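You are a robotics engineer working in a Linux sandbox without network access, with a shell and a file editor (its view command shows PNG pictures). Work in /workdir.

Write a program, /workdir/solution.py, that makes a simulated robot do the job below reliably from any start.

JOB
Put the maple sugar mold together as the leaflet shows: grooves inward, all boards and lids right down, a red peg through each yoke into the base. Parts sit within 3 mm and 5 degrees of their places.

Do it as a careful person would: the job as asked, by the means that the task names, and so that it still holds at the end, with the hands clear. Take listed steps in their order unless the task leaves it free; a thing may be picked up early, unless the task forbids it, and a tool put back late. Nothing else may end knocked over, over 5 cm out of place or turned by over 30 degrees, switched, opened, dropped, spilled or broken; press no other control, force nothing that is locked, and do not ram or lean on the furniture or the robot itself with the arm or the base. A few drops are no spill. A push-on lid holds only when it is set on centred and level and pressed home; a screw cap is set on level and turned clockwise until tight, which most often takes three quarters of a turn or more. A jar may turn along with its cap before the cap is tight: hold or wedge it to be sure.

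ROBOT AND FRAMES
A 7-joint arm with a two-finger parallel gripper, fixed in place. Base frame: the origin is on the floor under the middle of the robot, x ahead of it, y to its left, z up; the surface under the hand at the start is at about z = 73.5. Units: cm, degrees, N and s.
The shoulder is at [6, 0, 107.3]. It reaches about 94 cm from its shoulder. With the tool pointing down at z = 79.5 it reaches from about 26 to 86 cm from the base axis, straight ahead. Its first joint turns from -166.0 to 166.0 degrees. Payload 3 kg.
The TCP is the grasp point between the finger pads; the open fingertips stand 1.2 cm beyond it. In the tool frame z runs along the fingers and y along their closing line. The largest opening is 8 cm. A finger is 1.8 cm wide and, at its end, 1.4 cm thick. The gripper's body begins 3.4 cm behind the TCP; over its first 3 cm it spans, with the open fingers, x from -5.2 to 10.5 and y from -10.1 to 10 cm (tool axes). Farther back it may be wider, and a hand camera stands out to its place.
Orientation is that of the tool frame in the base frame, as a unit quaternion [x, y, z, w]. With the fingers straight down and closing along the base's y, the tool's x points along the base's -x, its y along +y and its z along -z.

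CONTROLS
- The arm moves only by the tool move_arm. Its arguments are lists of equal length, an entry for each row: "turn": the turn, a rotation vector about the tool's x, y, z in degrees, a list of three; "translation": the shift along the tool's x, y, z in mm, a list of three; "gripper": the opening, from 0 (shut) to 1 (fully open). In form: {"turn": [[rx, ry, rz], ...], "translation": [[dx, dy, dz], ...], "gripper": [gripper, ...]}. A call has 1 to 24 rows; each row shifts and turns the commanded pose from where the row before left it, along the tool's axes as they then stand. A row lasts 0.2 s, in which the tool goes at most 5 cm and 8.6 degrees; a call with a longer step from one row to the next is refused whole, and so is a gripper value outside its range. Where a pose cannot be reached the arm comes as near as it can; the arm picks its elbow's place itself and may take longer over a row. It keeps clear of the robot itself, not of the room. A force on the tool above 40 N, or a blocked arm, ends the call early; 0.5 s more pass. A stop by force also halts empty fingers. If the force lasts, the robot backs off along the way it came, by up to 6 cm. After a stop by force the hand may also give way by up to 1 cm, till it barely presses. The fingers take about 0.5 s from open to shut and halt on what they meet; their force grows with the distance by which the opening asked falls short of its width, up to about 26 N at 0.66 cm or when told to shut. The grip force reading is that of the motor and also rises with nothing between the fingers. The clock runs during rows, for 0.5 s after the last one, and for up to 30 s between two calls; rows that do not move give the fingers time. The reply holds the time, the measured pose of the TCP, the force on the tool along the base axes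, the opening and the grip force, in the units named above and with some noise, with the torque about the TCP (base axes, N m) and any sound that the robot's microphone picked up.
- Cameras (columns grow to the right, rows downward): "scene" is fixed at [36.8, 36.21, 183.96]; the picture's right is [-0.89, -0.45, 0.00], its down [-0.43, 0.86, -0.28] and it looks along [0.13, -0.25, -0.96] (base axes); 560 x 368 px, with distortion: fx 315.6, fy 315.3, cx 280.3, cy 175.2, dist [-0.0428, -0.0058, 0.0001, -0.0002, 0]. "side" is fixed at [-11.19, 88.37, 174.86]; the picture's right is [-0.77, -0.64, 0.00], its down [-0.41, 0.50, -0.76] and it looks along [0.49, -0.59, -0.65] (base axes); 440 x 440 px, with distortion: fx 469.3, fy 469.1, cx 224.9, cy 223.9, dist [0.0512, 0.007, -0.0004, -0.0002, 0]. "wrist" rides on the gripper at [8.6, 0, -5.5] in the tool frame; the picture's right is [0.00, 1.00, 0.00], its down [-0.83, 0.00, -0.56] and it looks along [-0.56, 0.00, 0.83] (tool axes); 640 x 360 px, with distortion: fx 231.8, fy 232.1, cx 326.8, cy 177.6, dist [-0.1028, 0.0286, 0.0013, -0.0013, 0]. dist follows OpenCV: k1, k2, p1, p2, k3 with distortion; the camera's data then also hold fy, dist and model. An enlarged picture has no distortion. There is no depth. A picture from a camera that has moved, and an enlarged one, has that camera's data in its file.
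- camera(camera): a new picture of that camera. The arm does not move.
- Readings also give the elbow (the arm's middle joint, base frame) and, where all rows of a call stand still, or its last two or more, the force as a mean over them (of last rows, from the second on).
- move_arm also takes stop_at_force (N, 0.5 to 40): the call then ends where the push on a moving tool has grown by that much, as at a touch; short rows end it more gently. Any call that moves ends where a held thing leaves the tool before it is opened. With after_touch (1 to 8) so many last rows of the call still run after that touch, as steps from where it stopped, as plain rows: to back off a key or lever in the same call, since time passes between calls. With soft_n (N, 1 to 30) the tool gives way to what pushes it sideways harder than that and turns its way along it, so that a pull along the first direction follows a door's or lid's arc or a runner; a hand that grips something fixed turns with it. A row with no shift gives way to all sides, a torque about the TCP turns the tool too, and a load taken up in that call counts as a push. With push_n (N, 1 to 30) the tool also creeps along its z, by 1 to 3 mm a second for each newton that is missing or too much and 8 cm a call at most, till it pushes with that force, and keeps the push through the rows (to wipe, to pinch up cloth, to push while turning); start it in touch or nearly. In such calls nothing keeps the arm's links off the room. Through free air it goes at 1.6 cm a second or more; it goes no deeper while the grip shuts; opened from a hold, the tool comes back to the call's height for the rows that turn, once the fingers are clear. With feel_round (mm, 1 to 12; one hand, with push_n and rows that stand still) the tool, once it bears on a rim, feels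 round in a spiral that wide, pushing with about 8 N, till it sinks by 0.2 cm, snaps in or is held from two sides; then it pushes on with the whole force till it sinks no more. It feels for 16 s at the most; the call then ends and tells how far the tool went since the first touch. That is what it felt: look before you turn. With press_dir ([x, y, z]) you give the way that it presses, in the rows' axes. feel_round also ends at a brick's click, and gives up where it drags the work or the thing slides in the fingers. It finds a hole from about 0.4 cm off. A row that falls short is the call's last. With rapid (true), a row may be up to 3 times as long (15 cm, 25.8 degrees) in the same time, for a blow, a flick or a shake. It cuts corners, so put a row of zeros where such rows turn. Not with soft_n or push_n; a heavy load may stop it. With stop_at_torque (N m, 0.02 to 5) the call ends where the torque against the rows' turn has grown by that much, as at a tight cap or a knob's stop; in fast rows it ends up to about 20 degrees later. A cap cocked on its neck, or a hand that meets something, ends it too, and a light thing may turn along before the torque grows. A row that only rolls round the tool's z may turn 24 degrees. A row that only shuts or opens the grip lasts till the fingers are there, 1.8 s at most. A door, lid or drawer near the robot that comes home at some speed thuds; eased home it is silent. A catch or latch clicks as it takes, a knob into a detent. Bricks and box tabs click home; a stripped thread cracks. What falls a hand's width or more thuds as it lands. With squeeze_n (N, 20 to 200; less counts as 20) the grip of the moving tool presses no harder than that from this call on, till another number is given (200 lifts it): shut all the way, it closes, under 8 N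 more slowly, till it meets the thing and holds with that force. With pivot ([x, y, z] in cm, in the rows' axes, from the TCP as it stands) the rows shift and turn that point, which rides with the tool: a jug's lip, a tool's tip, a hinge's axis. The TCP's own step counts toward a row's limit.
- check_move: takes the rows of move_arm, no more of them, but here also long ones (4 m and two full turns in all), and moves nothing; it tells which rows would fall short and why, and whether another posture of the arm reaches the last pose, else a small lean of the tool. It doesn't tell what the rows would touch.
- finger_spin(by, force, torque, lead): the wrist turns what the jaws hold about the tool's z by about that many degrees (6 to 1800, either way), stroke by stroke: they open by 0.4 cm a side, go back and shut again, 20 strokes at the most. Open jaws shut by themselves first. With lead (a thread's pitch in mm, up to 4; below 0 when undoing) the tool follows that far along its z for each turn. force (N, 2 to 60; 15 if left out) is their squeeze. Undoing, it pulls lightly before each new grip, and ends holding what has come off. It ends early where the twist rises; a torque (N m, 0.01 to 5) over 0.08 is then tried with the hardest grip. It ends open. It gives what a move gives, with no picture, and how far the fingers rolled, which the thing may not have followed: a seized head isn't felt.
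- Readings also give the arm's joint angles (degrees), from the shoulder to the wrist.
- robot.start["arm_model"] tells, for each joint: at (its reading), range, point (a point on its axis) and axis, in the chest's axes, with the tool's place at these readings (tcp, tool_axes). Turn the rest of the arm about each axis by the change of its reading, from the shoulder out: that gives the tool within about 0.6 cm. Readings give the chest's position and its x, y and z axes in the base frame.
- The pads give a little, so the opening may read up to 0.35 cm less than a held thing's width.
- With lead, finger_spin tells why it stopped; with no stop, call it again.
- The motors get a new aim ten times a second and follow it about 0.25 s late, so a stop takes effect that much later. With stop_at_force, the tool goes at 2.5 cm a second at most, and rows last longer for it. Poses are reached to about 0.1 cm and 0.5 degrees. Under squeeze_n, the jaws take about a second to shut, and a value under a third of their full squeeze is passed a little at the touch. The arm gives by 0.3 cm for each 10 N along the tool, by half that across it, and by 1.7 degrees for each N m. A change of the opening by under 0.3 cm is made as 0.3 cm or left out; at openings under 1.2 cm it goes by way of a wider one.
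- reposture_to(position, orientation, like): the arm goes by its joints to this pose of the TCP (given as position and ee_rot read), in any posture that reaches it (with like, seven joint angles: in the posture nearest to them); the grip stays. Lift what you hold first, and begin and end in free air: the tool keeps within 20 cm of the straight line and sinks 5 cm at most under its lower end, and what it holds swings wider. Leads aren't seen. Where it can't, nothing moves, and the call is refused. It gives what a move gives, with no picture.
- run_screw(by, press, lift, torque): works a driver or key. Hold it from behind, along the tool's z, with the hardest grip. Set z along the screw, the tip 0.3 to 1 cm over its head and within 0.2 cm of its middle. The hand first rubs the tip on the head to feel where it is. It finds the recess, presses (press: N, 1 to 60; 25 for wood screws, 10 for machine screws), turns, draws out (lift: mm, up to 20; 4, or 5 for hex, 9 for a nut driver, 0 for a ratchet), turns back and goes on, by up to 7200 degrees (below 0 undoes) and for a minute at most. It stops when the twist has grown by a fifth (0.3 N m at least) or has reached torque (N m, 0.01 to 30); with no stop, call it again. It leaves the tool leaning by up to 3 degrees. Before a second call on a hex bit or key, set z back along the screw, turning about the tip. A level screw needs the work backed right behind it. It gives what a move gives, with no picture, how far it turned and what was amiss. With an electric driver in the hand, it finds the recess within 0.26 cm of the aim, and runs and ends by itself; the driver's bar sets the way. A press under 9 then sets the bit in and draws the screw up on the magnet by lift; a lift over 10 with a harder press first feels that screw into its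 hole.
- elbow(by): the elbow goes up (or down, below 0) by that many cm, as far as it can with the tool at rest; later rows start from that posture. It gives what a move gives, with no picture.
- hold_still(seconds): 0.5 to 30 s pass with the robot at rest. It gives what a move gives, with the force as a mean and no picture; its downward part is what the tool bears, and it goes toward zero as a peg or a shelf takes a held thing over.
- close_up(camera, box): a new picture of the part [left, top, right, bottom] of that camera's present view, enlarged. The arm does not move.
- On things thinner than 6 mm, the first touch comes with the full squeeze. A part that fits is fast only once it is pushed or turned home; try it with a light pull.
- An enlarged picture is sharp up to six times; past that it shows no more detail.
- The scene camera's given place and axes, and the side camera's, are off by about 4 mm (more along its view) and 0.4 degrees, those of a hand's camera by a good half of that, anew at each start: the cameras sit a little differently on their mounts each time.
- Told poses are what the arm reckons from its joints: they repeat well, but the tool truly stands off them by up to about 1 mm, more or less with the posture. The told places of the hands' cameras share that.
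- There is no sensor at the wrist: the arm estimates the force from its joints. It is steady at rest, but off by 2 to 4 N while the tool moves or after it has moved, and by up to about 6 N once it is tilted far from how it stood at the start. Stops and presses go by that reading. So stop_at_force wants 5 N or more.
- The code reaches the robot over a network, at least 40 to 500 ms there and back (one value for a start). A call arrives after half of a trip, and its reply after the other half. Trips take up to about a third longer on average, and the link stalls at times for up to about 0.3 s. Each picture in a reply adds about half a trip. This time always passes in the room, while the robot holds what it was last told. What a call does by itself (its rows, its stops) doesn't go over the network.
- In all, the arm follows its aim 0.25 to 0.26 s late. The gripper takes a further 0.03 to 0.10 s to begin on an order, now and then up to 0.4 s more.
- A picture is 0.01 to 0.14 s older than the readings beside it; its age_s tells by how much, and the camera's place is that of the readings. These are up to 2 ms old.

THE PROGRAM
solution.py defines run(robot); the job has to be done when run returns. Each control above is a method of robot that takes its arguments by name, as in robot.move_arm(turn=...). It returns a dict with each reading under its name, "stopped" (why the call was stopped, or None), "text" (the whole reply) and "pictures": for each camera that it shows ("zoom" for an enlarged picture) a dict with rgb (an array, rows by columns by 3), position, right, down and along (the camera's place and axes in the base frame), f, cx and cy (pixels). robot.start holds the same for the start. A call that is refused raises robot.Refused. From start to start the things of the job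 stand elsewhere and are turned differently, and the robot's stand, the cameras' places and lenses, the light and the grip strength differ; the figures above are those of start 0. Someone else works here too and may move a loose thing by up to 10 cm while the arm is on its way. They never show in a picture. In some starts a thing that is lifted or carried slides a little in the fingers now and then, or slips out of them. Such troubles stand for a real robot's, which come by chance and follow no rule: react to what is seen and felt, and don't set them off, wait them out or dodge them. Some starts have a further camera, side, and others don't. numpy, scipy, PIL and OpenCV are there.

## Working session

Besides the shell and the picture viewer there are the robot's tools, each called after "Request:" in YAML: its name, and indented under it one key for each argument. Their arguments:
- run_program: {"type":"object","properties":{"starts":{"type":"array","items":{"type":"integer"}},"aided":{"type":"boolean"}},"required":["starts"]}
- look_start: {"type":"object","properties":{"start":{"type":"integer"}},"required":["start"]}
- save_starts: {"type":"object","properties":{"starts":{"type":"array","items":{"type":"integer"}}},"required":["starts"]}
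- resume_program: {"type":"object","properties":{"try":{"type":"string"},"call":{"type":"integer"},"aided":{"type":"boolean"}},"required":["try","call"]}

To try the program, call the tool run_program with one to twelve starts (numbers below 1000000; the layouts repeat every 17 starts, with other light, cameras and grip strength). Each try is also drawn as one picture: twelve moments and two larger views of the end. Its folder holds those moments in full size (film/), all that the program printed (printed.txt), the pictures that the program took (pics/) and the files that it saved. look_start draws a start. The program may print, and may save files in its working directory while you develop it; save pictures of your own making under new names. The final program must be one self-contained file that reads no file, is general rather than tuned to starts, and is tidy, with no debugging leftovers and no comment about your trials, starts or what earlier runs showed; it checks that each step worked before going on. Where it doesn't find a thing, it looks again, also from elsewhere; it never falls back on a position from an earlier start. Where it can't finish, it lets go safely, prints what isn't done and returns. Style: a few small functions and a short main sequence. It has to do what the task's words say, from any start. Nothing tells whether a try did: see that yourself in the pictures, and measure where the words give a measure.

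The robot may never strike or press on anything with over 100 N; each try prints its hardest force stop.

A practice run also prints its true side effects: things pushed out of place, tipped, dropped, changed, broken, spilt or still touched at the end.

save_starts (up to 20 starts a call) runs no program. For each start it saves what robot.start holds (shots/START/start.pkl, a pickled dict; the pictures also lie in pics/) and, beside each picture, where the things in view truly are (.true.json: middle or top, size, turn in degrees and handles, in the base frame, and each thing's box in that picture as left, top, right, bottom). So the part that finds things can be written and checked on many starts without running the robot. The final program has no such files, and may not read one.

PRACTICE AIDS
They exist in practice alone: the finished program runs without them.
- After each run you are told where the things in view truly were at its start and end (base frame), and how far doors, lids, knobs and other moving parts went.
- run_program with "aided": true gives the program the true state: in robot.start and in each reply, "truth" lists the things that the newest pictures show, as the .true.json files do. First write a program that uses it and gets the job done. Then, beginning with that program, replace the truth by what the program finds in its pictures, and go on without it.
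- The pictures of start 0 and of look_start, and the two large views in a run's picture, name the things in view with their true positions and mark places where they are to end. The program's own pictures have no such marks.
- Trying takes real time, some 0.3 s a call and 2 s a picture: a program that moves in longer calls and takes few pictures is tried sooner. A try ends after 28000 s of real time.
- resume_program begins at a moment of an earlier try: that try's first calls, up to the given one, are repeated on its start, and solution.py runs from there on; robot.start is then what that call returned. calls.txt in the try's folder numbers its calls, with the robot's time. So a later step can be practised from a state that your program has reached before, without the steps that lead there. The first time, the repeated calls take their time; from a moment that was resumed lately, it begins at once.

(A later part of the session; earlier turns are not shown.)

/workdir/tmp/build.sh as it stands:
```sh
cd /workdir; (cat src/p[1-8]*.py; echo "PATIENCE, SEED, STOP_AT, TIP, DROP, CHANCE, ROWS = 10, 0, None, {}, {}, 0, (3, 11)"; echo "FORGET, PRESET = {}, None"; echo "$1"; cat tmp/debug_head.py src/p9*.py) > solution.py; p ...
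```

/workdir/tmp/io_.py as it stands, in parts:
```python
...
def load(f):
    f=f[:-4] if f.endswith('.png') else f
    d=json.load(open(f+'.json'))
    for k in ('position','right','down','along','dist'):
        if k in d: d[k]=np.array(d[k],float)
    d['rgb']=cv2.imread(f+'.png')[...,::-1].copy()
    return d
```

Request:
run_program:
  starts: [350,353,354,355,356]

```text
start 350: the program ran to its end; ended at 1062 s after 566 calls; force stops 0; side effects: none; picture: runs/059_start350/film.png
truly, at the start (base frame, cm): sugar mold base middle [61.3, 13.2, 74.7], turned -155.0 degrees; grooved side board middle [72.3, 42.5, 76.9], turned -91.0 degrees; grooved side board middle [66.9, 42.6, 76.9], turned 89.0 degrees; cross board middle [57.8, 52.9, 76.5], turned -109.0 degrees; cross board middle [56.5, 48.9, 76.5], turned -109.0 degrees; cross board middle [55.1, 44.9, 76.5], turned -109.0 degrees; cross board middle [53.8, 40.9, 76.5], turned -109.0 degrees; cross board middle [52.5, 36.9, 76.5], turned -109.0 degrees; dark yoke middle [50.2, -4.8, 75.1], turned -82.0 degrees; red peg middle [65.5, -22.6, 78.4], turned -122.0 degrees; dark yoke middle [51.8, -16.9, 75.1], turned -122.0 degrees; red peg middle [69.8, -25.2, 78.4], turned -122.0 degrees; press lid middle [67.7, -6.7, 75.3], turned -76.0 degrees; press lid middle [63.3, -14.7, 75.3], turned -88.0 degrees; press lid middle [84.7, -5.9, 75.3], turned -90.0 degrees; press lid middle [80.2, -14.5, 75.3], turned -70.0 degrees
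truly, at the end (base frame, cm): sugar mold base middle [61.5, 13.2, 74.7], turned -155.0 degrees; grooved side board middle [62.8, 10.3, 77.9], turned -155.0 degrees; grooved side board middle [60.2, 16.0, 77.9], turned 25.0 degrees; cross board middle [70.9, 17.6, 78.3], turned -156.0 degrees; cross board middle [66.2, 15.4, 78.3], turned -155.0 degrees; cross board middle [61.5, 13.2, 78.3], turned -156.0 degrees; cross board middle [56.8, 11.0, 78.3], turned -156.0 degrees; cross board middle [52.1, 8.8, 78.3], turned -156.0 degrees; dark yoke middle [50.3, 7.8, 79.7], turned 24.0 degrees; red peg middle [72.7, 18.3, 79.1], turned -125.0 degrees; dark yoke middle [72.7, 18.3, 79.7], turned 25.0 degrees; red peg middle [50.2, 7.8, 79.1], turned -124.0 degrees; press lid middle [64.0, 14.3, 81.7], turned 25.0 degrees; press lid middle [59.3, 12.1, 81.7], turned 25.0 degrees; press lid middle [54.5, 9.9, 81.7], turned -155.0 degrees; press lid middle [68.6, 16.5, 81.7], turned 25.0 degrees
Looking again, because the side board fell out of the fingers.
The mold is put together.

start 353: the program ran to its end; ended at 926 s after 526 calls; force stops 0; side effects: none; picture: runs/059_start353/film.png
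truly, at the start (base frame, cm): sugar mold base middle [62.5, 6.5, 74.7], turned 24.0 degrees; grooved side board middle [70.9, 42.1, 76.9], turned -87.0 degrees; grooved side board middle [65.5, 41.8, 76.9], turned 93.0 degrees; cross board middle [51.7, 54.1, 76.5], turned -88.0 degrees; cross board middle [51.8, 49.9, 76.5], turned -88.0 degrees; cross board middle [52.0, 45.8, 76.5], turned -88.0 degrees; cross board middle [52.1, 41.6, 76.5], turned -88.0 degrees; cross board middle [52.2, 37.4, 76.5], turned -88.0 degrees; dark yoke middle [51.9, -10.3, 75.1], turned 95.0 degrees; red peg middle [56.9, -26.2, 78.4], turned -91.0 degrees; dark yoke middle [48.9, -19.1, 75.1], turned -111.0 degrees; red peg middle [61.9, -26.3, 78.4], turned -91.0 degrees; press lid middle [68.1, -9.9, 75.3], turned -100.0 degrees; press lid middle [62.9, -18.6, 75.3], turned 62.0 degrees; press lid middle [76.3, -11.0, 75.3], turned -90.0 degrees; press lid middle [73.2, -23.2, 75.3], turned -81.0 degrees
truly, at the end (base frame, cm): sugar mold base middle [62.4, 6.4, 74.7], turned 24.0 degrees; grooved side board middle [63.7, 3.5, 77.9], turned -156.0 degrees; grooved side board middle [61.1, 9.3, 77.9], turned 24.0 degrees; cross board middle [62.3, 6.5, 78.3], turned -156.0 degrees; cross board middle [52.8, 2.2, 78.3], turned -156.0 degrees; cross board middle [57.6, 4.3, 78.3], turned 24.0 degrees; cross board middle [67.1, 8.6, 78.3], turned 24.0 degrees; cross board middle [71.8, 10.7, 78.3], turned 24.0 degrees; dark yoke middle [51.0, 1.3, 79.7], turned -155.0 degrees; red peg middle [73.6, 11.4, 79.1], turned -36.0 degrees; dark yoke middle [73.7, 11.4, 79.7], turned 24.0 degrees; red peg middle [51.0, 1.3, 79.1], turned -36.0 degrees; press lid middle [60.0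, 5.3, 81.7], turned -155.0 degrees; press lid middle [55.2, 3.2, 81.7], turned 24.0 degrees; press lid middle [64.8, 7.4, 81.7], turned 24.0 degrees; press lid middle [69.5, 9.6, 81.7], turned 24.0 degrees
The mold is put together.

start 354: the program ran to its end; ended at 1169 s after 603 calls; force stops 0; side effects: none; picture: runs/059_start354/film.png
truly, at the start (base frame, cm): sugar mold base middle [66.0, 12.5, 74.7], turned -84.0 degrees; grooved side board middle [71.1, 48.7, 76.9], turned -98.0 degrees; grooved side board middle [65.7, 49.4, 76.9], turned 82.0 degrees; cross board middle [54.1, 52.7, 76.5], turned -100.0 degrees; cross board middle [53.3, 48.5, 76.5], turned -100.0 degrees; cross board middle [52.6, 44.4, 76.5], turned -100.0 degrees; cross board middle [51.8, 40.3, 76.5], turned -100.0 degrees; cross board middle [51.1, 36.1, 76.5], turned -100.0 degrees; dark yoke middle [49.5, -0.2, 75.1], turned 0.0 degrees; red peg middle [54.3, -30.5, 78.4], turned -118.0 degrees; dark yoke middle [51.7, -13.3, 75.1], turned -71.0 degrees; red peg middle [58.7, -32.9, 78.4], turned -118.0 degrees; press lid middle [61.9, -9.8, 75.3], turned -75.0 degrees; press lid middle [67.9, -25.2, 75.3], turned -92.0 degrees; press lid middle [72.4, -10.0, 75.3], turned 104.0 degrees; press lid middle [77.1, -20.8, 75.3], turned -80.0 degrees
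truly, at the end (base frame, cm): sugar mold base middle [66.0, 12.4, 74.7], turned -84.0 degrees; grooved side board middle [69.2, 12.7, 77.9], turned -84.0 degrees; grooved side board middle [62.9, 12.0, 77.9], turned 96.0 degrees; cross board middle [67.2, 2.0, 78.3], turned 96.0 degrees; cross board middle [66.6, 7.2, 78.3], turned 96.0 degrees; cross board middle [66.1, 12.3, 78.3], turned 96.0 degrees; cross board middle [65.5, 17.5, 78.3], turned 96.0 degrees; cross board middle [65.0, 22.6, 78.3], turned 96.0 degrees; dark yoke middle [64.7, 24.6, 79.7], turned -84.0 degrees; red peg middle [64.7, 24.6, 79.1], turned -21.0 degrees; dark yoke middle [67.3, 0.0, 79.7], turned -84.0 degrees; red peg middle [67.3, 0.0, 79.1], turned -54.0 degrees; press lid middle [65.2, 20.1, 81.7], turned -84.0 degrees; press lid middle [66.3, 9.7, 81.7], turned -85.0 degrees; press lid middle [65.8, 14.9, 81.7], turned 96.0 degrees; press lid middle [66.9, 4.6, 81.7], turned -84.0 degrees
Looking again, because the lid fell out of the fingers.
Looking again, because the lid fell out of the fingers.
The mold is put together.

start 355: the program ran to its end; ended at 906 s after 546 calls; force stops 0; side effects: none; picture: runs/059_start355/film.png
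truly, at the start (base frame, cm): sugar mold base middle [56.9, 15.7, 74.7], turned 8.0 degrees; grooved side board middle [72.5, 45.9, 76.9], turned -91.0 degrees; grooved side board middle [67.1, 45.9, 76.9], turned 89.0 degrees; cross board middle [54.3, 47.0, 76.5], turned -125.0 degrees; cross board middle [51.9, 43.6, 76.5], turned -125.0 degrees; cross board middle [49.4, 40.1, 76.5], turned -125.0 degrees; cross board middle [47.0, 36.7, 76.5], turned -125.0 degrees; cross board middle [44.6, 33.3, 76.5], turned -125.0 degrees; dark yoke middle [45.2, -6.2, 75.1], turned 169.0 degrees; red peg middle [60.5, -30.1, 78.4], turned -103.0 degrees; dark yoke middle [43.5, -18.6, 75.1], turned -103.0 degrees; red peg middle [65.3, -31.3, 78.4], turned -103.0 degrees; press lid middle [57.2, -9.7, 75.3], turned -120.0 degrees; press lid middle [61.2, -21.9, 75.3], turned -78.0 degrees; press lid middle [70.6, 0.5, 75.3], turned -74.0 degrees; press lid middle [71.3, -17.2, 75.3], turned -110.0 degrees
truly, at the end (base frame, cm): sugar mold base middle [56.7, 15.7, 74.7], turned 8.0 degrees; grooved side board middle [57.1, 12.6, 77.9], turned -172.0 degrees; grooved side board middle [56.3, 18.8, 77.9], turned 8.0 degrees; cross board middle [56.7, 15.7, 78.3], turned -172.0 degrees; cross board middle [61.8, 16.4, 78.3], turned -172.0 degrees; cross board middle [51.5, 15.0, 78.3], turned -172.0 degrees; cross board middle [67.0, 17.1, 78.3], turned -172.0 degrees; cross board middle [46.4, 14.2, 78.3], turned -172.0 degrees; dark yoke middle [44.4, 13.9, 79.7], turned -172.0 degrees; red peg middle [68.9, 17.3, 79.1], turned -22.0 degrees; dark yoke middle [69.0, 17.3, 79.7], turned 8.0 degrees; red peg middle [44.4, 13.8, 79.1], turned -52.0 degrees; press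 lid middle [64.5, 16.8, 81.7], turned -172.0 degrees; press lid middle [54.2, 15.3, 81.7], turned 8.0 degrees; press lid middle [59.4, 16.0, 81.7], turned 8.0 degrees; press lid middle [49.0, 14.5, 81.7], turned 8.0 degrees
The mold is put together.

start 356: the program ran to its end; ended at 942 s after 561 calls; force stops 0; side effects: none; picture: runs/059_start356/film.png
truly, at the start (base frame, cm): sugar mold base middle [52.3, 22.1, 74.7], turned 25.0 degrees; grooved side board middle [65.2, 50.1, 76.9], turned -94.0 degrees; grooved side board middle [59.8, 50.5, 76.9], turned 86.0 degrees; cross board middle [46.2, 59.0, 76.5], turned -87.0 degrees; cross board middle [46.5, 54.8, 76.5], turned -87.0 degrees; cross board middle [46.7, 50.7, 76.5], turned -87.0 degrees; cross board middle [47.0, 46.5, 76.5], turned -87.0 degrees; cross board middle [47.2, 42.3, 76.5], turned -87.0 degrees; dark yoke middle [44.9, 0.9, 75.1], turned -32.0 degrees; red peg middle [42.1, -20.9, 78.4], turned -122.0 degrees; dark yoke middle [42.4, -9.9, 75.1], turned 101.0 degrees; red peg middle [46.3, -23.5, 78.4], turned -122.0 degrees; press lid middle [55.3, 1.5, 75.3], turned -79.0 degrees; press lid middle [54.2, -12.2, 75.3], turned -122.0 degrees; press lid middle [65.2, -5.1, 75.3], turned -127.0 degrees; press lid middle [76.3, -16.3, 75.3], turned -81.0 degrees
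truly, at the end (base frame, cm): sugar mold base middle [52.2, 22.1, 74.7], turned 25.0 degrees; grooved side board middle [53.5, 19.2, 77.9], turned -155.0 degrees; grooved side board middle [50.8, 24.9, 77.9], turned 25.0 degrees; cross board middle [61.6, 26.5, 78.3], turned -155.0 degrees; cross board middle [52.2, 22.0, 78.3], turned -155.0 degrees; cross board middle [47.4, 19.9, 78.3], turned -155.0 degrees; cross board middle [42.8, 17.6, 78.3], turned -155.0 degrees; cross board middle [56.8, 24.3, 78.3], turned 25.0 degrees; dark yoke middle [40.9, 16.8, 79.7], turned 26.0 degrees; red peg middle [40.9, 16.8, 79.1], turned -65.0 degrees; dark yoke middle [63.3, 27.3, 79.7], turned -155.0 degrees; red peg middle [63.4, 27.3, 79.1], turned -125.0 degrees; press lid middle [45.1, 18.7, 81.7], turned -155.0 degrees; press lid middle [59.3, 25.3, 81.7], turned -155.0 degrees; press lid middle [54.5, 23.1, 81.7], turned -155.0 degrees; press lid middle [49.8, 20.9, 81.7], turned 25.0 degrees
The mold is put together.
```

```bash
cd /workdir; bash tmp/build.sh 'STOP_AT="cross board"; PRESET=([0.15,0.04,-0.23,0.03,0.2,-0.16],(61.4,13.2,25),(0,1))'; cd tmp; python3 - <<'E'
import pickle,numpy as np
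for n,p,parts in pickle.load(open('m350.pkl','rb')):
    if n=='base': print(p[:3,3], np.degrees(np.arctan2(p[1,0],p[0,0])))
E
```

```text
[61.54768159 13.09417569 73.55522519] 24.735673217563683
```

Request:
resume_program:
  try: "058_start350"
  call: 87

```text
start 350: the program ran to its end; ended at 439 s after 103 calls; force stops 0; side effects: none; picture: runs/060_start350/film.png
truly, at the start (base frame, cm): sugar mold base middle [61.3, 13.2, 74.7], turned -155.0 degrees; grooved side board middle [72.3, 42.5, 76.9], turned -91.0 degrees; grooved side board middle [66.9, 42.6, 76.9], turned 89.0 degrees; cross board middle [57.8, 52.9, 76.5], turned -109.0 degrees; cross board middle [56.5, 48.9, 76.5], turned -109.0 degrees; cross board middle [55.1, 44.9, 76.5], turned -109.0 degrees; cross board middle [53.8, 40.9, 76.5], turned -109.0 degrees; cross board middle [52.5, 36.9, 76.5], turned -109.0 degrees; dark yoke middle [50.2, -4.8, 75.1], turned -82.0 degrees; red peg middle [65.5, -22.6, 78.4], turned -122.0 degrees; dark yoke middle [51.8, -16.9, 75.1], turned -122.0 degrees; red peg middle [69.8, -25.2, 78.4], turned -122.0 degrees; press lid middle [67.7, -6.7, 75.3], turned -76.0 degrees; press lid middle [63.3, -14.7, 75.3], turned -88.0 degrees; press lid middle [84.7, -5.9, 75.3], turned -90.0 degrees; press lid middle [80.2, -14.5, 75.3], turned -70.0 degrees
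truly, at the end (base frame, cm): sugar mold base middle [61.5, 13.2, 74.7], turned -155.0 degrees; grooved side board middle [62.9, 10.3, 77.9], turned -155.0 degrees; grooved side board middle [60.3, 16.1, 77.9], turned 25.0 degrees; cross board middle [53.6, 26.0, 75.9], turned 90.0 degrees; cross board middle [56.5, 48.9, 76.5], turned -109.0 degrees; cross board middle [55.1, 44.9, 76.5], turned -109.0 degrees; cross board middle [53.8, 40.9, 76.5], turned -109.0 degrees; cross board middle [52.5, 36.9, 76.5], turned -109.0 degrees; dark yoke middle [50.2, -4.8, 75.1], turned -82.0 degrees; red peg middle [65.5, -22.6, 78.4], turned -122.0 degrees; dark yoke middle [51.8, -16.9, 75.1], turned -122.0 degrees; red peg middle [69.8, -25.2, 78.4], turned -122.0 degrees; press lid middle [67.7, -6.7, 75.3], turned -76.0 degrees; press lid middle [63.3, -14.7, 75.3], turned -88.0 degrees; press lid middle [84.7, -5.9, 75.3], turned -90.0 degrees; press lid middle [80.2, -14.5, 75.3], turned -70.0 degrees
done 2 [] 439.0
```

```bash
cd /workdir; grep "^sits\|^seek\|^===\|^gap\|TROUBLE" runs/060_start350/log.txt | cut -c1-170; cp tmp/final_solution.py solution.py; python3 -c "import solution"
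```

```text
seek cross board 6 [52.61 36.94 76.53] 0.58 [ 52.62 36.93 74.24 -0.97 0.71 161.33]
sits 1 0.84 791 [-0.25 0. 0.38 -0.31 1.63 0.33] 0.85 #3
seek side board 6 [60.5 15.93 78.28] 0.77 [ 60.54 16.16 75.56 1.93 1.2 -154.89]
sits 0 0.79 752 [ 0.04 -0.05 -0.01 -0.4 -0.01 0.1 ] 0.10 #7
=== pick side board [ 60.54 16.16 75.56 1.93 1.2 -154.89] grip [ 0. 0. 4.7 0. -0. 180. ] 0.00 1.30 3.70 [ 8.66 0.77 -1.45] 303.40
=== insert 1 327.90
gap 0.04 [0.6, -0.8, 1.5] [0.17, 0.16, 0.11]
sits 1 0.88 203 [ 0.05 0.02 0.16 1.36 -0.51 0.2 ] 0.33 #11
sits 1 0.81 750 [-0.09 -0.03 -0.03 -0.56 0.02 0.2 ] 0.15 #12
sits 0 0.81 752 [ 0.04 -0.05 -0.01 -0.58 -0.02 0.06] 0.10 #12
=== pick cross board [ 57.87 52.87 74.1 0. -0. 161.6 ] grip [ 0. 0. 3.7 0. -0. 0. ] 0.00 0.80 2.10 [116.05 0. 0. ] 398.20
=== set down [54. 26. 73.5 0. 0. 0. ] [-28.45 -0.02 -0.03]
```

Request:
run_program:
  starts: [357,358,359,360,361,362]

```text
start 357: the program ran to its end; ended at 1060 s after 555 calls; force stops 0; side effects: none; picture: runs/061_start357/film.png
truly, at the start (base frame, cm): sugar mold base middle [63.4, 6.3, 74.7], turned 119.0 degrees; grooved side board middle [73.2, 41.0, 76.9], turned -97.0 degrees; grooved side board middle [67.9, 41.7, 76.9], turned 83.0 degrees; cross board middle [54.4, 46.2, 76.5], turned -101.0 degrees; cross board middle [53.5, 42.1, 76.5], turned -101.0 degrees; cross board middle [52.7, 38.0, 76.5], turned -101.0 degrees; cross board middle [51.9, 33.9, 76.5], turned -101.0 degrees; cross board middle [51.1, 29.7, 76.5], turned -101.0 degrees; dark yoke middle [48.7, -14.7, 75.1], turned -63.0 degrees; red peg middle [50.5, -33.3, 78.4], turned -119.0 degrees; dark yoke middle [56.1, -24.2, 75.1], turned -49.0 degrees; red peg middle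 [54.9, -35.7, 78.4], turned -119.0 degrees; press lid middle [67.5, -16.7, 75.3], turned -88.0 degrees; press lid middle [67.4, -28.1, 75.3], turned -91.0 degrees; press lid middle [81.8, -16.8, 75.3], turned -75.0 degrees; press lid middle [79.4, -28.9, 75.3], turned -57.0 degrees
truly, at the end (base frame, cm): sugar mold base middle [63.5, 6.3, 74.7], turned 120.0 degrees; grooved side board middle [66.3, 7.8, 77.9], turned -60.0 degrees; grooved side board middle [60.8, 4.7, 77.9], turned 120.0 degrees; cross board middle [68.7, -2.7, 78.3], turned 119.0 degrees; cross board middle [66.1, 1.8, 78.3], turned 119.0 degrees; cross board middle [63.6, 6.4, 78.3], turned 119.0 degrees; cross board middle [61.0, 10.8, 78.3], turned 119.0 degrees; cross board middle [58.5, 15.3, 78.3], turned -61.0 degrees; dark yoke middle [69.7, -4.5, 79.7], turned -60.0 degrees; red peg middle [57.4, 17.0, 79.1], turned -30.0 degrees; dark yoke middle [57.4, 17.0, 79.7], turned -61.0 degrees; red peg middle [69.7, -4.5, 79.1], turned -61.0 degrees; press lid middle [59.7, 13.1, 81.7], turned -61.0 degrees; press lid middle [64.8, 3.9, 81.7], turned -61.0 degrees; press lid middle [62.4, 8.6, 81.7], turned -60.0 degrees; press lid middle [67.4, -0.5, 81.7], turned -60.0 degrees
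The mold is put together.

start 358: the program ran to its end; ended at 960 s after 513 calls; force stops 0; side effects: none; picture: runs/061_start358/film.png
truly, at the start (base frame, cm): sugar mold base middle [60.7, 9.2, 74.7], turned 22.0 degrees; grooved side board middle [75.6, 39.9, 76.9], turned -78.0 degrees; grooved side board middle [70.3, 38.7, 76.9], turned 102.0 degrees; cross board middle [58.3, 41.2, 76.5], turned -83.0 degrees; cross board middle [58.8, 37.1, 76.5], turned -83.0 degrees; cross board middle [59.2, 32.9, 76.5], turned -83.0 degrees; cross board middle [59.7, 28.7, 76.5], turned -83.0 degrees; cross board middle [60.2, 24.5, 76.5], turned -83.0 degrees; dark yoke middle [55.3, -6.7, 75.1], turned -117.0 degrees; red peg middle [53.8, -26.9, 78.4], turned -68.0 degrees; dark yoke middle [49.3, -18.9, 75.1], turned -85.0 degrees; red peg middle [58.5, -25.0, 78.4], turned -68.0 degrees; press lid middle [68.1, -13.3, 75.3], turned -82.0 degrees; press lid middle [68.2, -22.0, 75.3], turned -90.0 degrees; press lid middle [76.7, -9.2, 75.3], turned -101.0 degrees; press lid middle [79.5, -22.2, 75.3], turned -53.0 degrees
truly, at the end (base frame, cm): sugar mold base middle [60.6, 9.1, 74.7], turned 22.0 degrees; grooved side board middle [61.9, 6.2, 77.9], turned -158.0 degrees; grooved side board middle [59.5, 12.0, 77.9], turned 22.0 degrees; cross board middle [51.1, 5.2, 78.3], turned 22.0 degrees; cross board middle [55.9, 7.1, 78.3], turned 22.0 degrees; cross board middle [60.7, 9.1, 78.3], turned 22.0 degrees; cross board middle [65.6, 11.1, 78.3], turned 22.0 degrees; cross board middle [70.4, 13.0, 78.3], turned 22.0 degrees; dark yoke middle [49.3, 4.4, 79.7], turned 23.0 degrees; red peg middle [49.2, 4.4,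 79.1], turned -68.0 degrees; dark yoke middle [72.2, 13.7, 79.7], turned 22.0 degrees; red peg middle [72.1, 13.7, 79.1], turned -37.0 degrees; press lid middle [63.3, 10.1, 81.7], turned 22.0 degrees; press lid middle [58.4, 8.0, 81.7], turned 22.0 degrees; press lid middle [53.6, 6.1, 81.7], turned 23.0 degrees; press lid middle [68.1, 12.1, 81.7], turned 22.0 degrees
The mold is put together.

start 359: the program ran to its end; ended at 954 s after 535 calls; force stops 1, the hardest at 40 N; side effects: none; picture: runs/061_start359/film.png
truly, at the start (base frame, cm): sugar mold base middle [62.2, 18.8, 74.7], turned -159.0 degrees; grooved side board middle [74.4, 55.3, 76.9], turned -69.0 degrees; grooved side board middle [69.3, 53.4, 76.9], turned 111.0 degrees; cross board middle [51.6, 52.1, 76.5], turned -90.0 degrees; cross board middle [51.6, 47.9, 76.5], turned -90.0 degrees; cross board middle [51.6, 43.7, 76.5], turned -90.0 degrees; cross board middle [51.6, 39.5, 76.5], turned -90.0 degrees; cross board middle [51.6, 35.3, 76.5], turned -90.0 degrees; dark yoke middle [49.3, -5.3, 75.1], turned -77.0 degrees; red peg middle [52.2, -24.3, 78.4], turned -60.0 degrees; dark yoke middle [49.6, -12.9, 75.1], turned -119.0 degrees; red peg middle [56.5, -21.7, 78.4], turned -60.0 degrees; press lid middle [69.1, 0.6, 75.3], turned -91.0 degrees; press lid middle [67.7, -7.7, 75.3], turned -115.0 degrees; press lid middle [79.5, -8.5, 75.3], turned -81.0 degrees; press lid middle [74.4, -18.1, 75.3], turned 81.0 degrees
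truly, at the end (base frame, cm): sugar mold base middle [61.9, 18.7, 74.7], turned -159.0 degrees; grooved side board middle [63.1, 15.8, 77.9], turned -159.0 degrees; grooved side board middle [60.8, 21.7, 77.9], turned 21.0 degrees; cross board middle [62.0, 18.9, 78.3], turned -159.0 degrees; cross board middle [52.2, 15.1, 78.3], turned -159.0 degrees; cross board middle [57.1, 16.9, 78.3], turned 21.0 degrees; cross board middle [66.8, 20.7, 78.3], turned 21.0 degrees; cross board middle [71.7, 22.6, 78.3], turned 21.0 degrees; dark yoke middle [50.4, 14.2, 79.7], turned 21.0 degrees; red peg middle [50.3, 14.2, 79.1], turned -38.0 degrees; dark yoke middle [73.5, 23.2, 79.7], turned 20.0 degrees; red peg middle [73.5, 23.2, 79.1], turned -22.0 degrees; press lid middle [59.4, 17.8, 81.7], turned -158.0 degrees; press lid middle [54.7, 16.0, 81.7], turned -159.0 degrees; press lid middle [64.5, 19.6, 81.7], turned 21.0 degrees; press lid middle [69.3, 21.6, 81.7], turned -159.0 degrees
The mold is put together.

start 360: the program ran to its end; ended at 1106 s after 579 calls; force stops 0; side effects: none; picture: runs/061_start360/film.png
truly, at the start (base frame, cm): sugar mold base middle [53.9, -26.1, 74.7], turned 126.0 degrees; grooved side board middle [84.5, -16.2, 76.9], turned -137.0 degrees; grooved side board middle [80.7, -12.3, 76.9], turned 43.0 degrees; cross board middle [69.3, 5.3, 76.5], turned -142.0 degrees; cross board middle [65.9, 2.7, 76.5], turned -142.0 degrees; cross board middle [62.6, 0.1, 76.5], turned -142.0 degrees; cross board middle [59.3, -2.5, 76.5], turned -142.0 degrees; cross board middle [56.0, -5.1, 76.5], turned -142.0 degrees; dark yoke middle [29.3, -27.8, 75.1], turned 128.0 degrees; red peg middle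 [20.4, -44.9, 78.4], turned -116.0 degrees; dark yoke middle [25.0, -37.0, 75.1], turned -146.0 degrees; red peg middle [24.9, -47.0, 78.4], turned -116.0 degrees; press lid middle [38.8, -37.1, 75.3], turned -161.0 degrees; press lid middle [38.4, -51.6, 75.3], turned -130.0 degrees; press lid middle [47.9, -49.8, 75.3], turned -153.0 degrees; press lid middle [50.1, -60.7, 75.3], turned 0.0 degrees
truly, at the end (base frame, cm): sugar mold base middle [53.9, -26.2, 74.7], turned 126.0 degrees; grooved side board middle [51.5, -28.1, 77.9], turned 126.0 degrees; grooved side board middle [56.5, -24.4, 77.9], turned -53.0 degrees; cross board middle [50.9, -22.1, 78.3], turned 127.0 degrees; cross board middle [54.0, -26.2, 78.3], turned 126.0 degrees; cross board middle [57.1, -30.4, 78.3], turned 126.0 degrees; cross board middle [60.1, -34.6, 78.3], turned 126.0 degrees; cross board middle [47.8, -17.9, 78.3], turned 127.0 degrees; dark yoke middle [46.6, -16.3, 79.7], turned 127.0 degrees; red peg middle [46.6, -16.2, 79.1], turned -85.0 degrees; dark yoke middle [61.3, -36.2, 79.7], turned -53.0 degrees; red peg middle [61.3, -36.2, 79.1], turned -84.0 degrees; press lid middle [49.4, -20.1, 81.7], turned -54.0 degrees; press lid middle [52.4, -24.1, 81.7], turned -54.0 degrees; press lid middle [55.5, -28.4, 81.7], turned -54.0 degrees; press lid middle [58.7, -32.5, 81.7], turned -53.0 degrees
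Looking again, because the yoke does not sit right.
The mold is put together.

start 361: the program ran to its end; ended at 921 s after 512 calls; force stops 0; side effects: none; picture: runs/061_start361/film.png
truly, at the start (base frame, cm): sugar mold base middle [56.1, 22.1, 74.7], turned 32.0 degrees; grooved side board middle [70.5, 56.6, 76.9], turned -78.0 degrees; grooved side board middle [65.2, 55.5, 76.9], turned 102.0 degrees; cross board middle [54.8, 59.1, 76.5], turned -97.0 degrees; cross board middle [54.3, 54.9, 76.5], turned -97.0 degrees; cross board middle [53.8, 50.7, 76.5], turned -97.0 degrees; cross board middle [53.3, 46.5, 76.5], turned -97.0 degrees; cross board middle [52.8, 42.4, 76.5], turned -97.0 degrees; dark yoke middle [46.3, 3.3, 75.1], turned -107.0 degrees; red peg middle [46.5, -20.6, 78.4], turned -99.0 degrees; dark yoke middle [48.0, -6.6, 75.1], turned -158.0 degrees; red peg middle [51.4, -21.5, 78.4], turned -99.0 degrees; press lid middle [62.4, -2.4, 75.3], turned -102.0 degrees; press lid middle [58.8, -11.5, 75.3], turned -109.0 degrees; press lid middle [71.3, -2.0, 75.3], turned -84.0 degrees; press lid middle [77.1, -11.3, 75.3], turned -117.0 degrees
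truly, at the end (base frame, cm): sugar mold base middle [56.0, 22.0, 74.7], turned 32.0 degrees; grooved side board middle [57.6, 19.3, 77.9], turned -148.0 degrees; grooved side board middle [54.3, 24.6, 77.9], turned 32.0 degrees; cross board middle [64.8, 27.4, 78.3], turned -148.0 degrees; cross board middle [60.4, 24.7, 78.3], turned -148.0 degrees; cross board middle [56.0, 21.9, 78.3], turned -148.0 degrees; cross board middle [51.6, 19.2, 78.3], turned -148.0 degrees; cross board middle [47.2, 16.4, 78.3], turned -148.0 degrees; dark yoke middle [45.4, 15.3, 79.7], turned -149.0 degrees; red peg middle [45.4, 15.3, 79.1], turned -58.0 degrees; dark yoke middle [66.4, 28.4, 79.7], turned -148.0 degrees; red peg middle [66.4, 28.4, 79.1], turned -29.0 degrees; press lid middle [58.2, 23.3, 81.7], turned -148.0 degrees; press lid middle [62.5, 26.0, 81.7], turned -148.0 degrees; press lid middle [49.3, 17.8, 81.7], turned 32.0 degrees; press lid middle [53.7, 20.5, 81.7], turned -148.0 degrees
The mold is put together.

start 362: the program ran to its end; ended at 894 s after 521 calls; force stops 0; side effects: none; picture: runs/061_start362/film.png
truly, at the start (base frame, cm): sugar mold base middle [55.8, -33.0, 74.7], turned -124.0 degrees; grooved side board middle [86.8, -16.5, 76.9], turned -134.0 degrees; grooved side board middle [83.0, -12.7, 76.9], turned 46.0 degrees; cross board middle [66.7, 5.1, 76.5], turned -123.0 degrees; cross board middle [64.4, 1.6, 76.5], turned -123.0 degrees; cross board middle [62.2, -1.9, 76.5], turned -123.0 degrees; cross board middle [59.9, -5.4, 76.5], turned -123.0 degrees; cross board middle [57.6, -9.0, 76.5], turned -123.0 degrees; dark yoke middle [35.2, -32.3, 75.1], turned 159.0 degrees; red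 peg middle [25.1, -63.7, 78.4], turned -96.0 degrees; dark yoke middle [23.6, -43.2, 75.1], turned -122.0 degrees; red peg middle [30.1, -64.2, 78.4], turned -96.0 degrees; press lid middle [39.7, -47.8, 75.3], turned -128.0 degrees; press lid middle [34.8, -56.3, 75.3], turned -142.0 degrees; press lid middle [46.2, -54.6, 75.3], turned -135.0 degrees; press lid middle [50.8, -69.1, 75.3], turned -143.0 degrees
truly, at the end (base frame, cm): sugar mold base middle [55.9, -33.0, 74.7], turned -124.0 degrees; grooved side board middle [58.5, -34.7, 77.9], turned -124.0 degrees; grooved side board middle [53.2, -31.2, 77.9], turned 56.0 degrees; cross board middle [61.7, -24.3, 78.3], turned -124.0 degrees; cross board middle [58.8, -28.6, 78.3], turned -124.0 degrees; cross board middle [55.9, -32.9, 78.3], turned -124.0 degrees; cross board middle [53.0, -37.3, 78.3], turned -124.0 degrees; cross board middle [50.1, -41.6, 78.3], turned -124.0 degrees; dark yoke middle [62.7, -22.7, 79.7], turned 56.0 degrees; red peg middle [48.9, -43.2, 79.1], turned -73.0 degrees; dark yoke middle [48.9, -43.2, 79.7], turned -124.0 degrees; red peg middle [62.7, -22.7, 79.1], turned -39.0 degrees; press lid middle [60.2, -26.4, 81.7], turned -124.0 degrees; press lid middle [51.4, -39.4, 81.7], turned -124.0 degrees; press lid middle [57.4, -30.7, 81.7], turned -124.0 degrees; press lid middle [54.5, -35.1, 81.7], turned -124.0 degrees
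The mold is put together.
```

```bash
cd /workdir; ls runs/061_start359; grep -v "move_arm$\|hold_still$\|close_up$" runs/061_start359/calls.txt | head; awk '{if ($4=="close_up") {printf "|%s(%ds)\n", $1, $2} else if ($4=="move_arm") printf "%.1f ", $2-t; t=$2}' runs/061_start359/calls.txt | awk 'length>30' | cut -c1-150
```

```text
calls.txt
film
film.png
pics
printed.txt
solution.py
320 578.7 s reposture_to
2.5 1.9 1.4 3.2 0.9 1.6 5.5 |40(94s)
4.0 0.9 2.2 1.1 1.9 1.2 1.3 1.6 1.5 2.1 |54(114s)
4.6 0.9 2.0 1.1 1.8 1.3 1.2 1.5 1.4 2.1 |78(157s)
2.3 2.0 1.5 1.4 2.7 5.5 1.4 |112(226s)
2.4 0.9 0.8 0.9 0.8 0.9 1.0 1.9 5.4 0.9 1.9 2.1 |128(248s)
2.5 2.1 0.8 1.5 1.4 2.7 3.9 |140(270s)
2.3 1.0 1.0 1.6 5.4 1.2 1.4 2.1 |152(289s)
2.4 2.0 1.5 1.6 2.7 5.5 1.7 |165(317s)
2.4 0.9 0.8 0.9 0.8 1.0 0.8 0.9 0.8 1.0 1.8 5.7 1.5 2.0 |183(341s)
2.3 2.1 0.8 0.9 0.8 0.9 1.4 1.5 2.6 4.1 |198(365s)
2.4 0.9 0.9 0.8 0.9 0.8 0.9 0.8 1.9 5.5 1.4 1.9 |214(387s)
2.6 1.8 1.5 1.6 2.7 5.4 1.9 |227(415s)
2.4 1.1 0.9 0.8 0.9 0.8 0.9 0.8 0.9 0.8 1.7 5.5 1.2 1.4 2.1 |246(440s)
2.6 2.1 1.4 1.7 2.8 5.5 1.4 |281(513s)
2.5 0.9 0.9 1.6 3.1 1.4 2.0 2.0 |293(530s)
2.9 1.9 0.8 0.9 1.4 1.5 2.8 4.7 |306(555s)
2.5 0.9 0.9 1.8 3.0 0.9 2.0 |317(570s)
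2.4 2.0 1.4 2.7 2.6 4.3 |351(641s)
2.3 0.9 1.1 0.8 3.1 3.4 2.7 1.4 1.9 |364(662s)
2.4 2.0 1.5 2.4 2.7 3.9 |375(684s)
2.5 0.9 0.9 0.8 3.1 3.4 3.0 1.4 2.1 |388(705s)
2.6 1.9 0.8 1.5 1.4 5.3 |420(767s)
2.6 0.8 1.1 1.8 1.7 1.5 2.0 |431(781s)
2.5 2.1 1.4 1.5 5.5 0.8 |442(802s)
2.7 0.9 0.9 0.9 0.9 0.9 0.8 0.9 0.8 0.9 1.9 1.8 1.4 2.1 |460(823s)
2.7 0.9 0.9 0.8 0.9 0.8 0.9 0.9 0.9 0.8 1.9 1.7 1.5 1.8 |488(862s)
2.8 1.8 1.4 1.7 2.8 5.5 |499(886s)
2.7 1.0 0.8 0.8 0.9 1.9 1.8 1.4 2.1 |512(902s)
```

View /workdir/runs/061_start359/film.png

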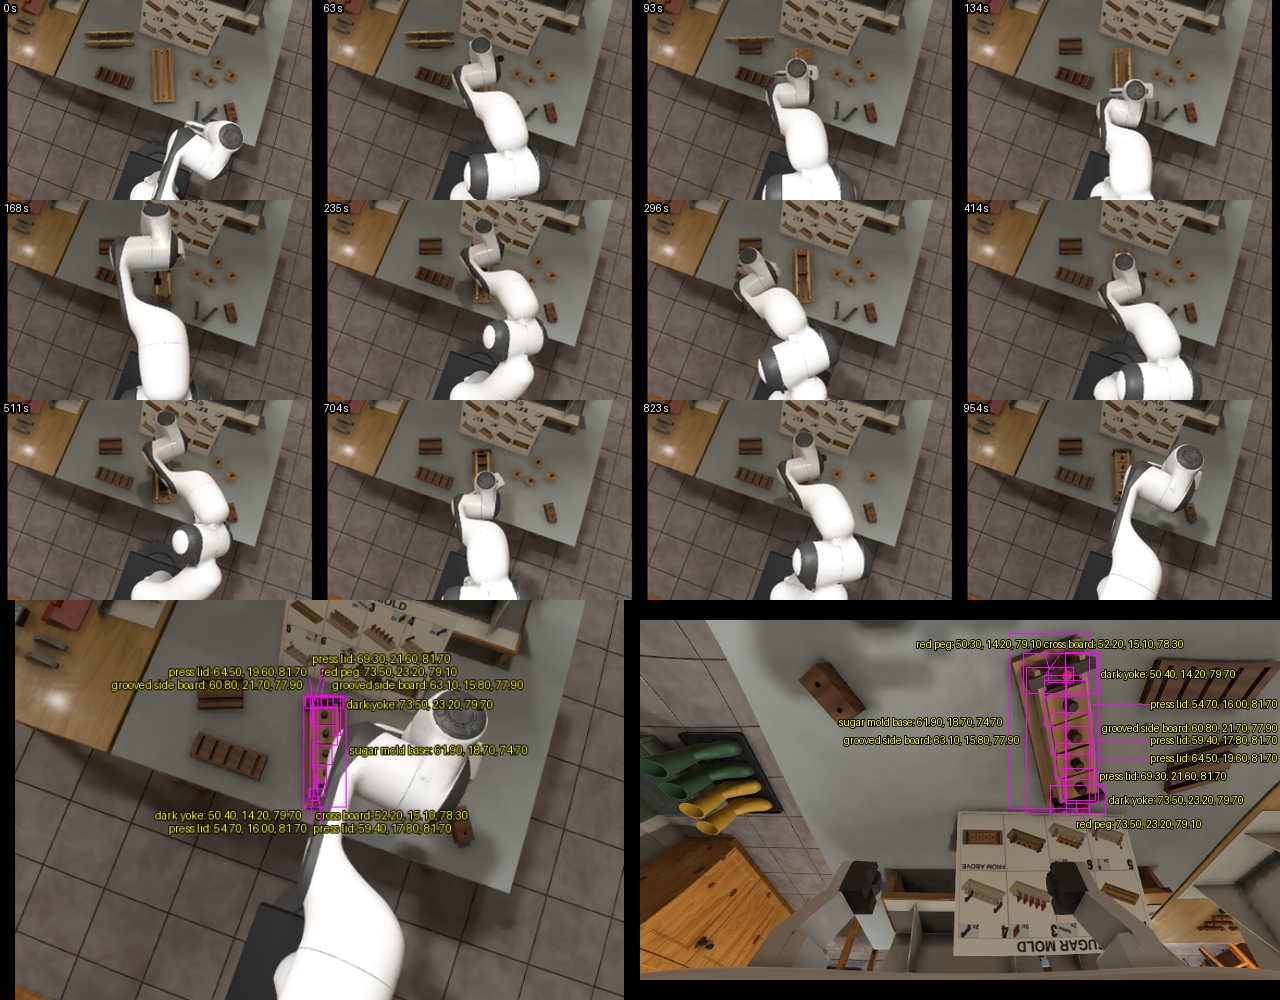

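```bash
cd /workdir; sed -n 309,317p runs/061_start359/calls.txt; cat > solution.py <<'E'
def run(robot):
    print(robot.start["text"])
E
```

```text
309 559.1 s move_arm
310 560.0 s move_arm
311 560.9 s move_arm
312 562.7 s move_arm
313 565.7 s move_arm
314 566.6 s move_arm
315 568.6 s move_arm
316 569.9 s hold_still
317 570.0 s close_up
```

Request:
resume_program:
  try: "061_start359"
  call: 314

```text
start 359: the program ran to its end; ended at 567 s after 0 calls; force stops 1, the hardest at 40 N; side effects: none; picture: runs/062_start359/film.png
truly, at the start (base frame, cm): sugar mold base middle [62.2, 18.8, 74.7], turned -159.0 degrees; grooved side board middle [74.4, 55.3, 76.9], turned -69.0 degrees; grooved side board middle [69.3, 53.4, 76.9], turned 111.0 degrees; cross board middle [51.6, 52.1, 76.5], turned -90.0 degrees; cross board middle [51.6, 47.9, 76.5], turned -90.0 degrees; cross board middle [51.6, 43.7, 76.5], turned -90.0 degrees; cross board middle [51.6, 39.5, 76.5], turned -90.0 degrees; cross board middle [51.6, 35.3, 76.5], turned -90.0 degrees; dark yoke middle [49.3, -5.3, 75.1], turned -77.0 degrees; red peg middle [52.2, -24.3, 78.4], turned -60.0 degrees; dark yoke middle [49.6, -12.9, 75.1], turned -119.0 degrees; red peg middle [56.5, -21.7, 78.4], turned -60.0 degrees; press lid middle [69.1, 0.6, 75.3], turned -91.0 degrees; press lid middle [67.7, -7.7, 75.3], turned -115.0 degrees; press lid middle [79.5, -8.5, 75.3], turned -81.0 degrees; press lid middle [74.4, -18.1, 75.3], turned 81.0 degrees
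truly, at the end (base frame, cm): sugar mold base middle [61.9, 18.7, 74.7], turned -159.0 degrees; grooved side board middle [63.1, 15.8, 77.9], turned -159.0 degrees; grooved side board middle [60.8, 21.7, 77.9], turned 21.0 degrees; cross board middle [62.0, 18.9, 78.3], turned -159.0 degrees; cross board middle [52.2, 15.1, 78.3], turned -159.0 degrees; cross board middle [57.1, 17.0, 78.3], turned 21.0 degrees; cross board middle [66.8, 20.7, 78.3], turned 21.0 degrees; cross board middle [71.7, 22.6, 78.3], turned 21.0 degrees; dark yoke middle [50.4, 14.2, 79.7], turned 21.0 degrees; red peg middle [52.2, -24.3, 78.4], turned -60.0 degrees; dark yoke middle [73.5, 23.2, 79.7], turned 20.0 degrees; red peg middle [56.5, -21.7, 78.4], turned -60.0 degrees; press lid middle [69.1, 0.6, 75.3], turned -91.0 degrees; press lid middle [67.7, -7.7, 75.3], turned -115.0 degrees; press lid middle [79.5, -8.5, 75.3], turned -81.0 degrees; press lid middle [74.4, -18.1, 75.3], turned 81.0 degrees
clock: 566.6
position: [50.39, 14.18, 81.93]
ee_rot: [0.825, -0.565, -0.005, 0.0]
wrist_force: [-0.1, -0.2, 0.0]
mean force: [-1.39, -0.93, 3.03]
wrist_torque: [-0.25, 0.07, 0.06]
grip_width: 2.3
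finger_force: 0.0
joint angles: [-41.3, 28.1, 52.8, 140.2, -46.1, 30.7, -61.3]
elbow: [24.76, -7.81, 132.79]
joints allow a turn about the tool's z of: [260.0, -160.0]
chest position: [0.01, -0.01, 107.3]
chest axes: [[1.0, 0.0, 0.0], [0.0, 1.0, 0.0], [0.0, 0.0, 1.0]]
stops so far: 1, the hardest at 40 N
stopped in row 1: the force on the tool passed its limit at 40 N (the readings are from after the stop); the commanded pose is now the measured one
```

```bash
cd /workdir; cp tmp/final_solution.py solution.py; wc -l solution.py
```

```text
1770 solution.py
```

```bash
cd /workdir; awk '{if ($4=="close_up") {n++; printf "|%s(%ds) #%d\n", $1, $2, n-1} else if ($4=="move_arm") printf "%.1f ", $2-t; t=$2}' runs/061_start360/calls.txt | sed -n 49,80p | cut -c1-100 | awk 'length>24'; cd runs/061_start360/pics; python3 - <<'E'
import glob,cv2,numpy as np
fs=sorted(glob.glob('*_zoom.png'),key=lambda s:int(s.split('_')[0]))
sel=fs[50:62]
ims=[cv2.resize(cv2.imread(f),(420,236)) for f in sel]
for i,(im,f) in enumerate(zip(ims,sel)): cv2.putText(im,'#%d'%(50+i),(5,20),0,.6,(0,255,0),2)
cv2.imwrite('/workdir/tmp/a.png',np.vstack([np.hstack(ims[i:i+4]) for i in (0,4,8)]))
E
```

```text
2.5 2.0 1.5 1.8 2.9 5.0 |255(504s) #50
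2.7 0.9 1.0 1.0 0.9 2.0 3.5 1.5 2.2 |268(523s) #52
1.9 2.0 5.4 |273(534s) #53
2.7 2.0 1.5 1.9 2.1 |309(621s) #63
2.8 1.0 0.9 1.0 0.9 1.0 1.7 3.2 1.6 1.9 2.2 |324(642s) #65
2.5 2.0 1.5 1.8 2.9 3.4 |335(664s) #67
2.7 1.0 0.9 1.0 1.0 1.0 0.9 1.0 1.8 2.8 1.6 2.0 1.7 |352(687s) #69
2.6 1.0 1.0 1.7 3.2 1.4 2.1 |363(703s) #71
2.5 2.0 1.5 2.8 2.7 4.3 |395(771s) #79
```

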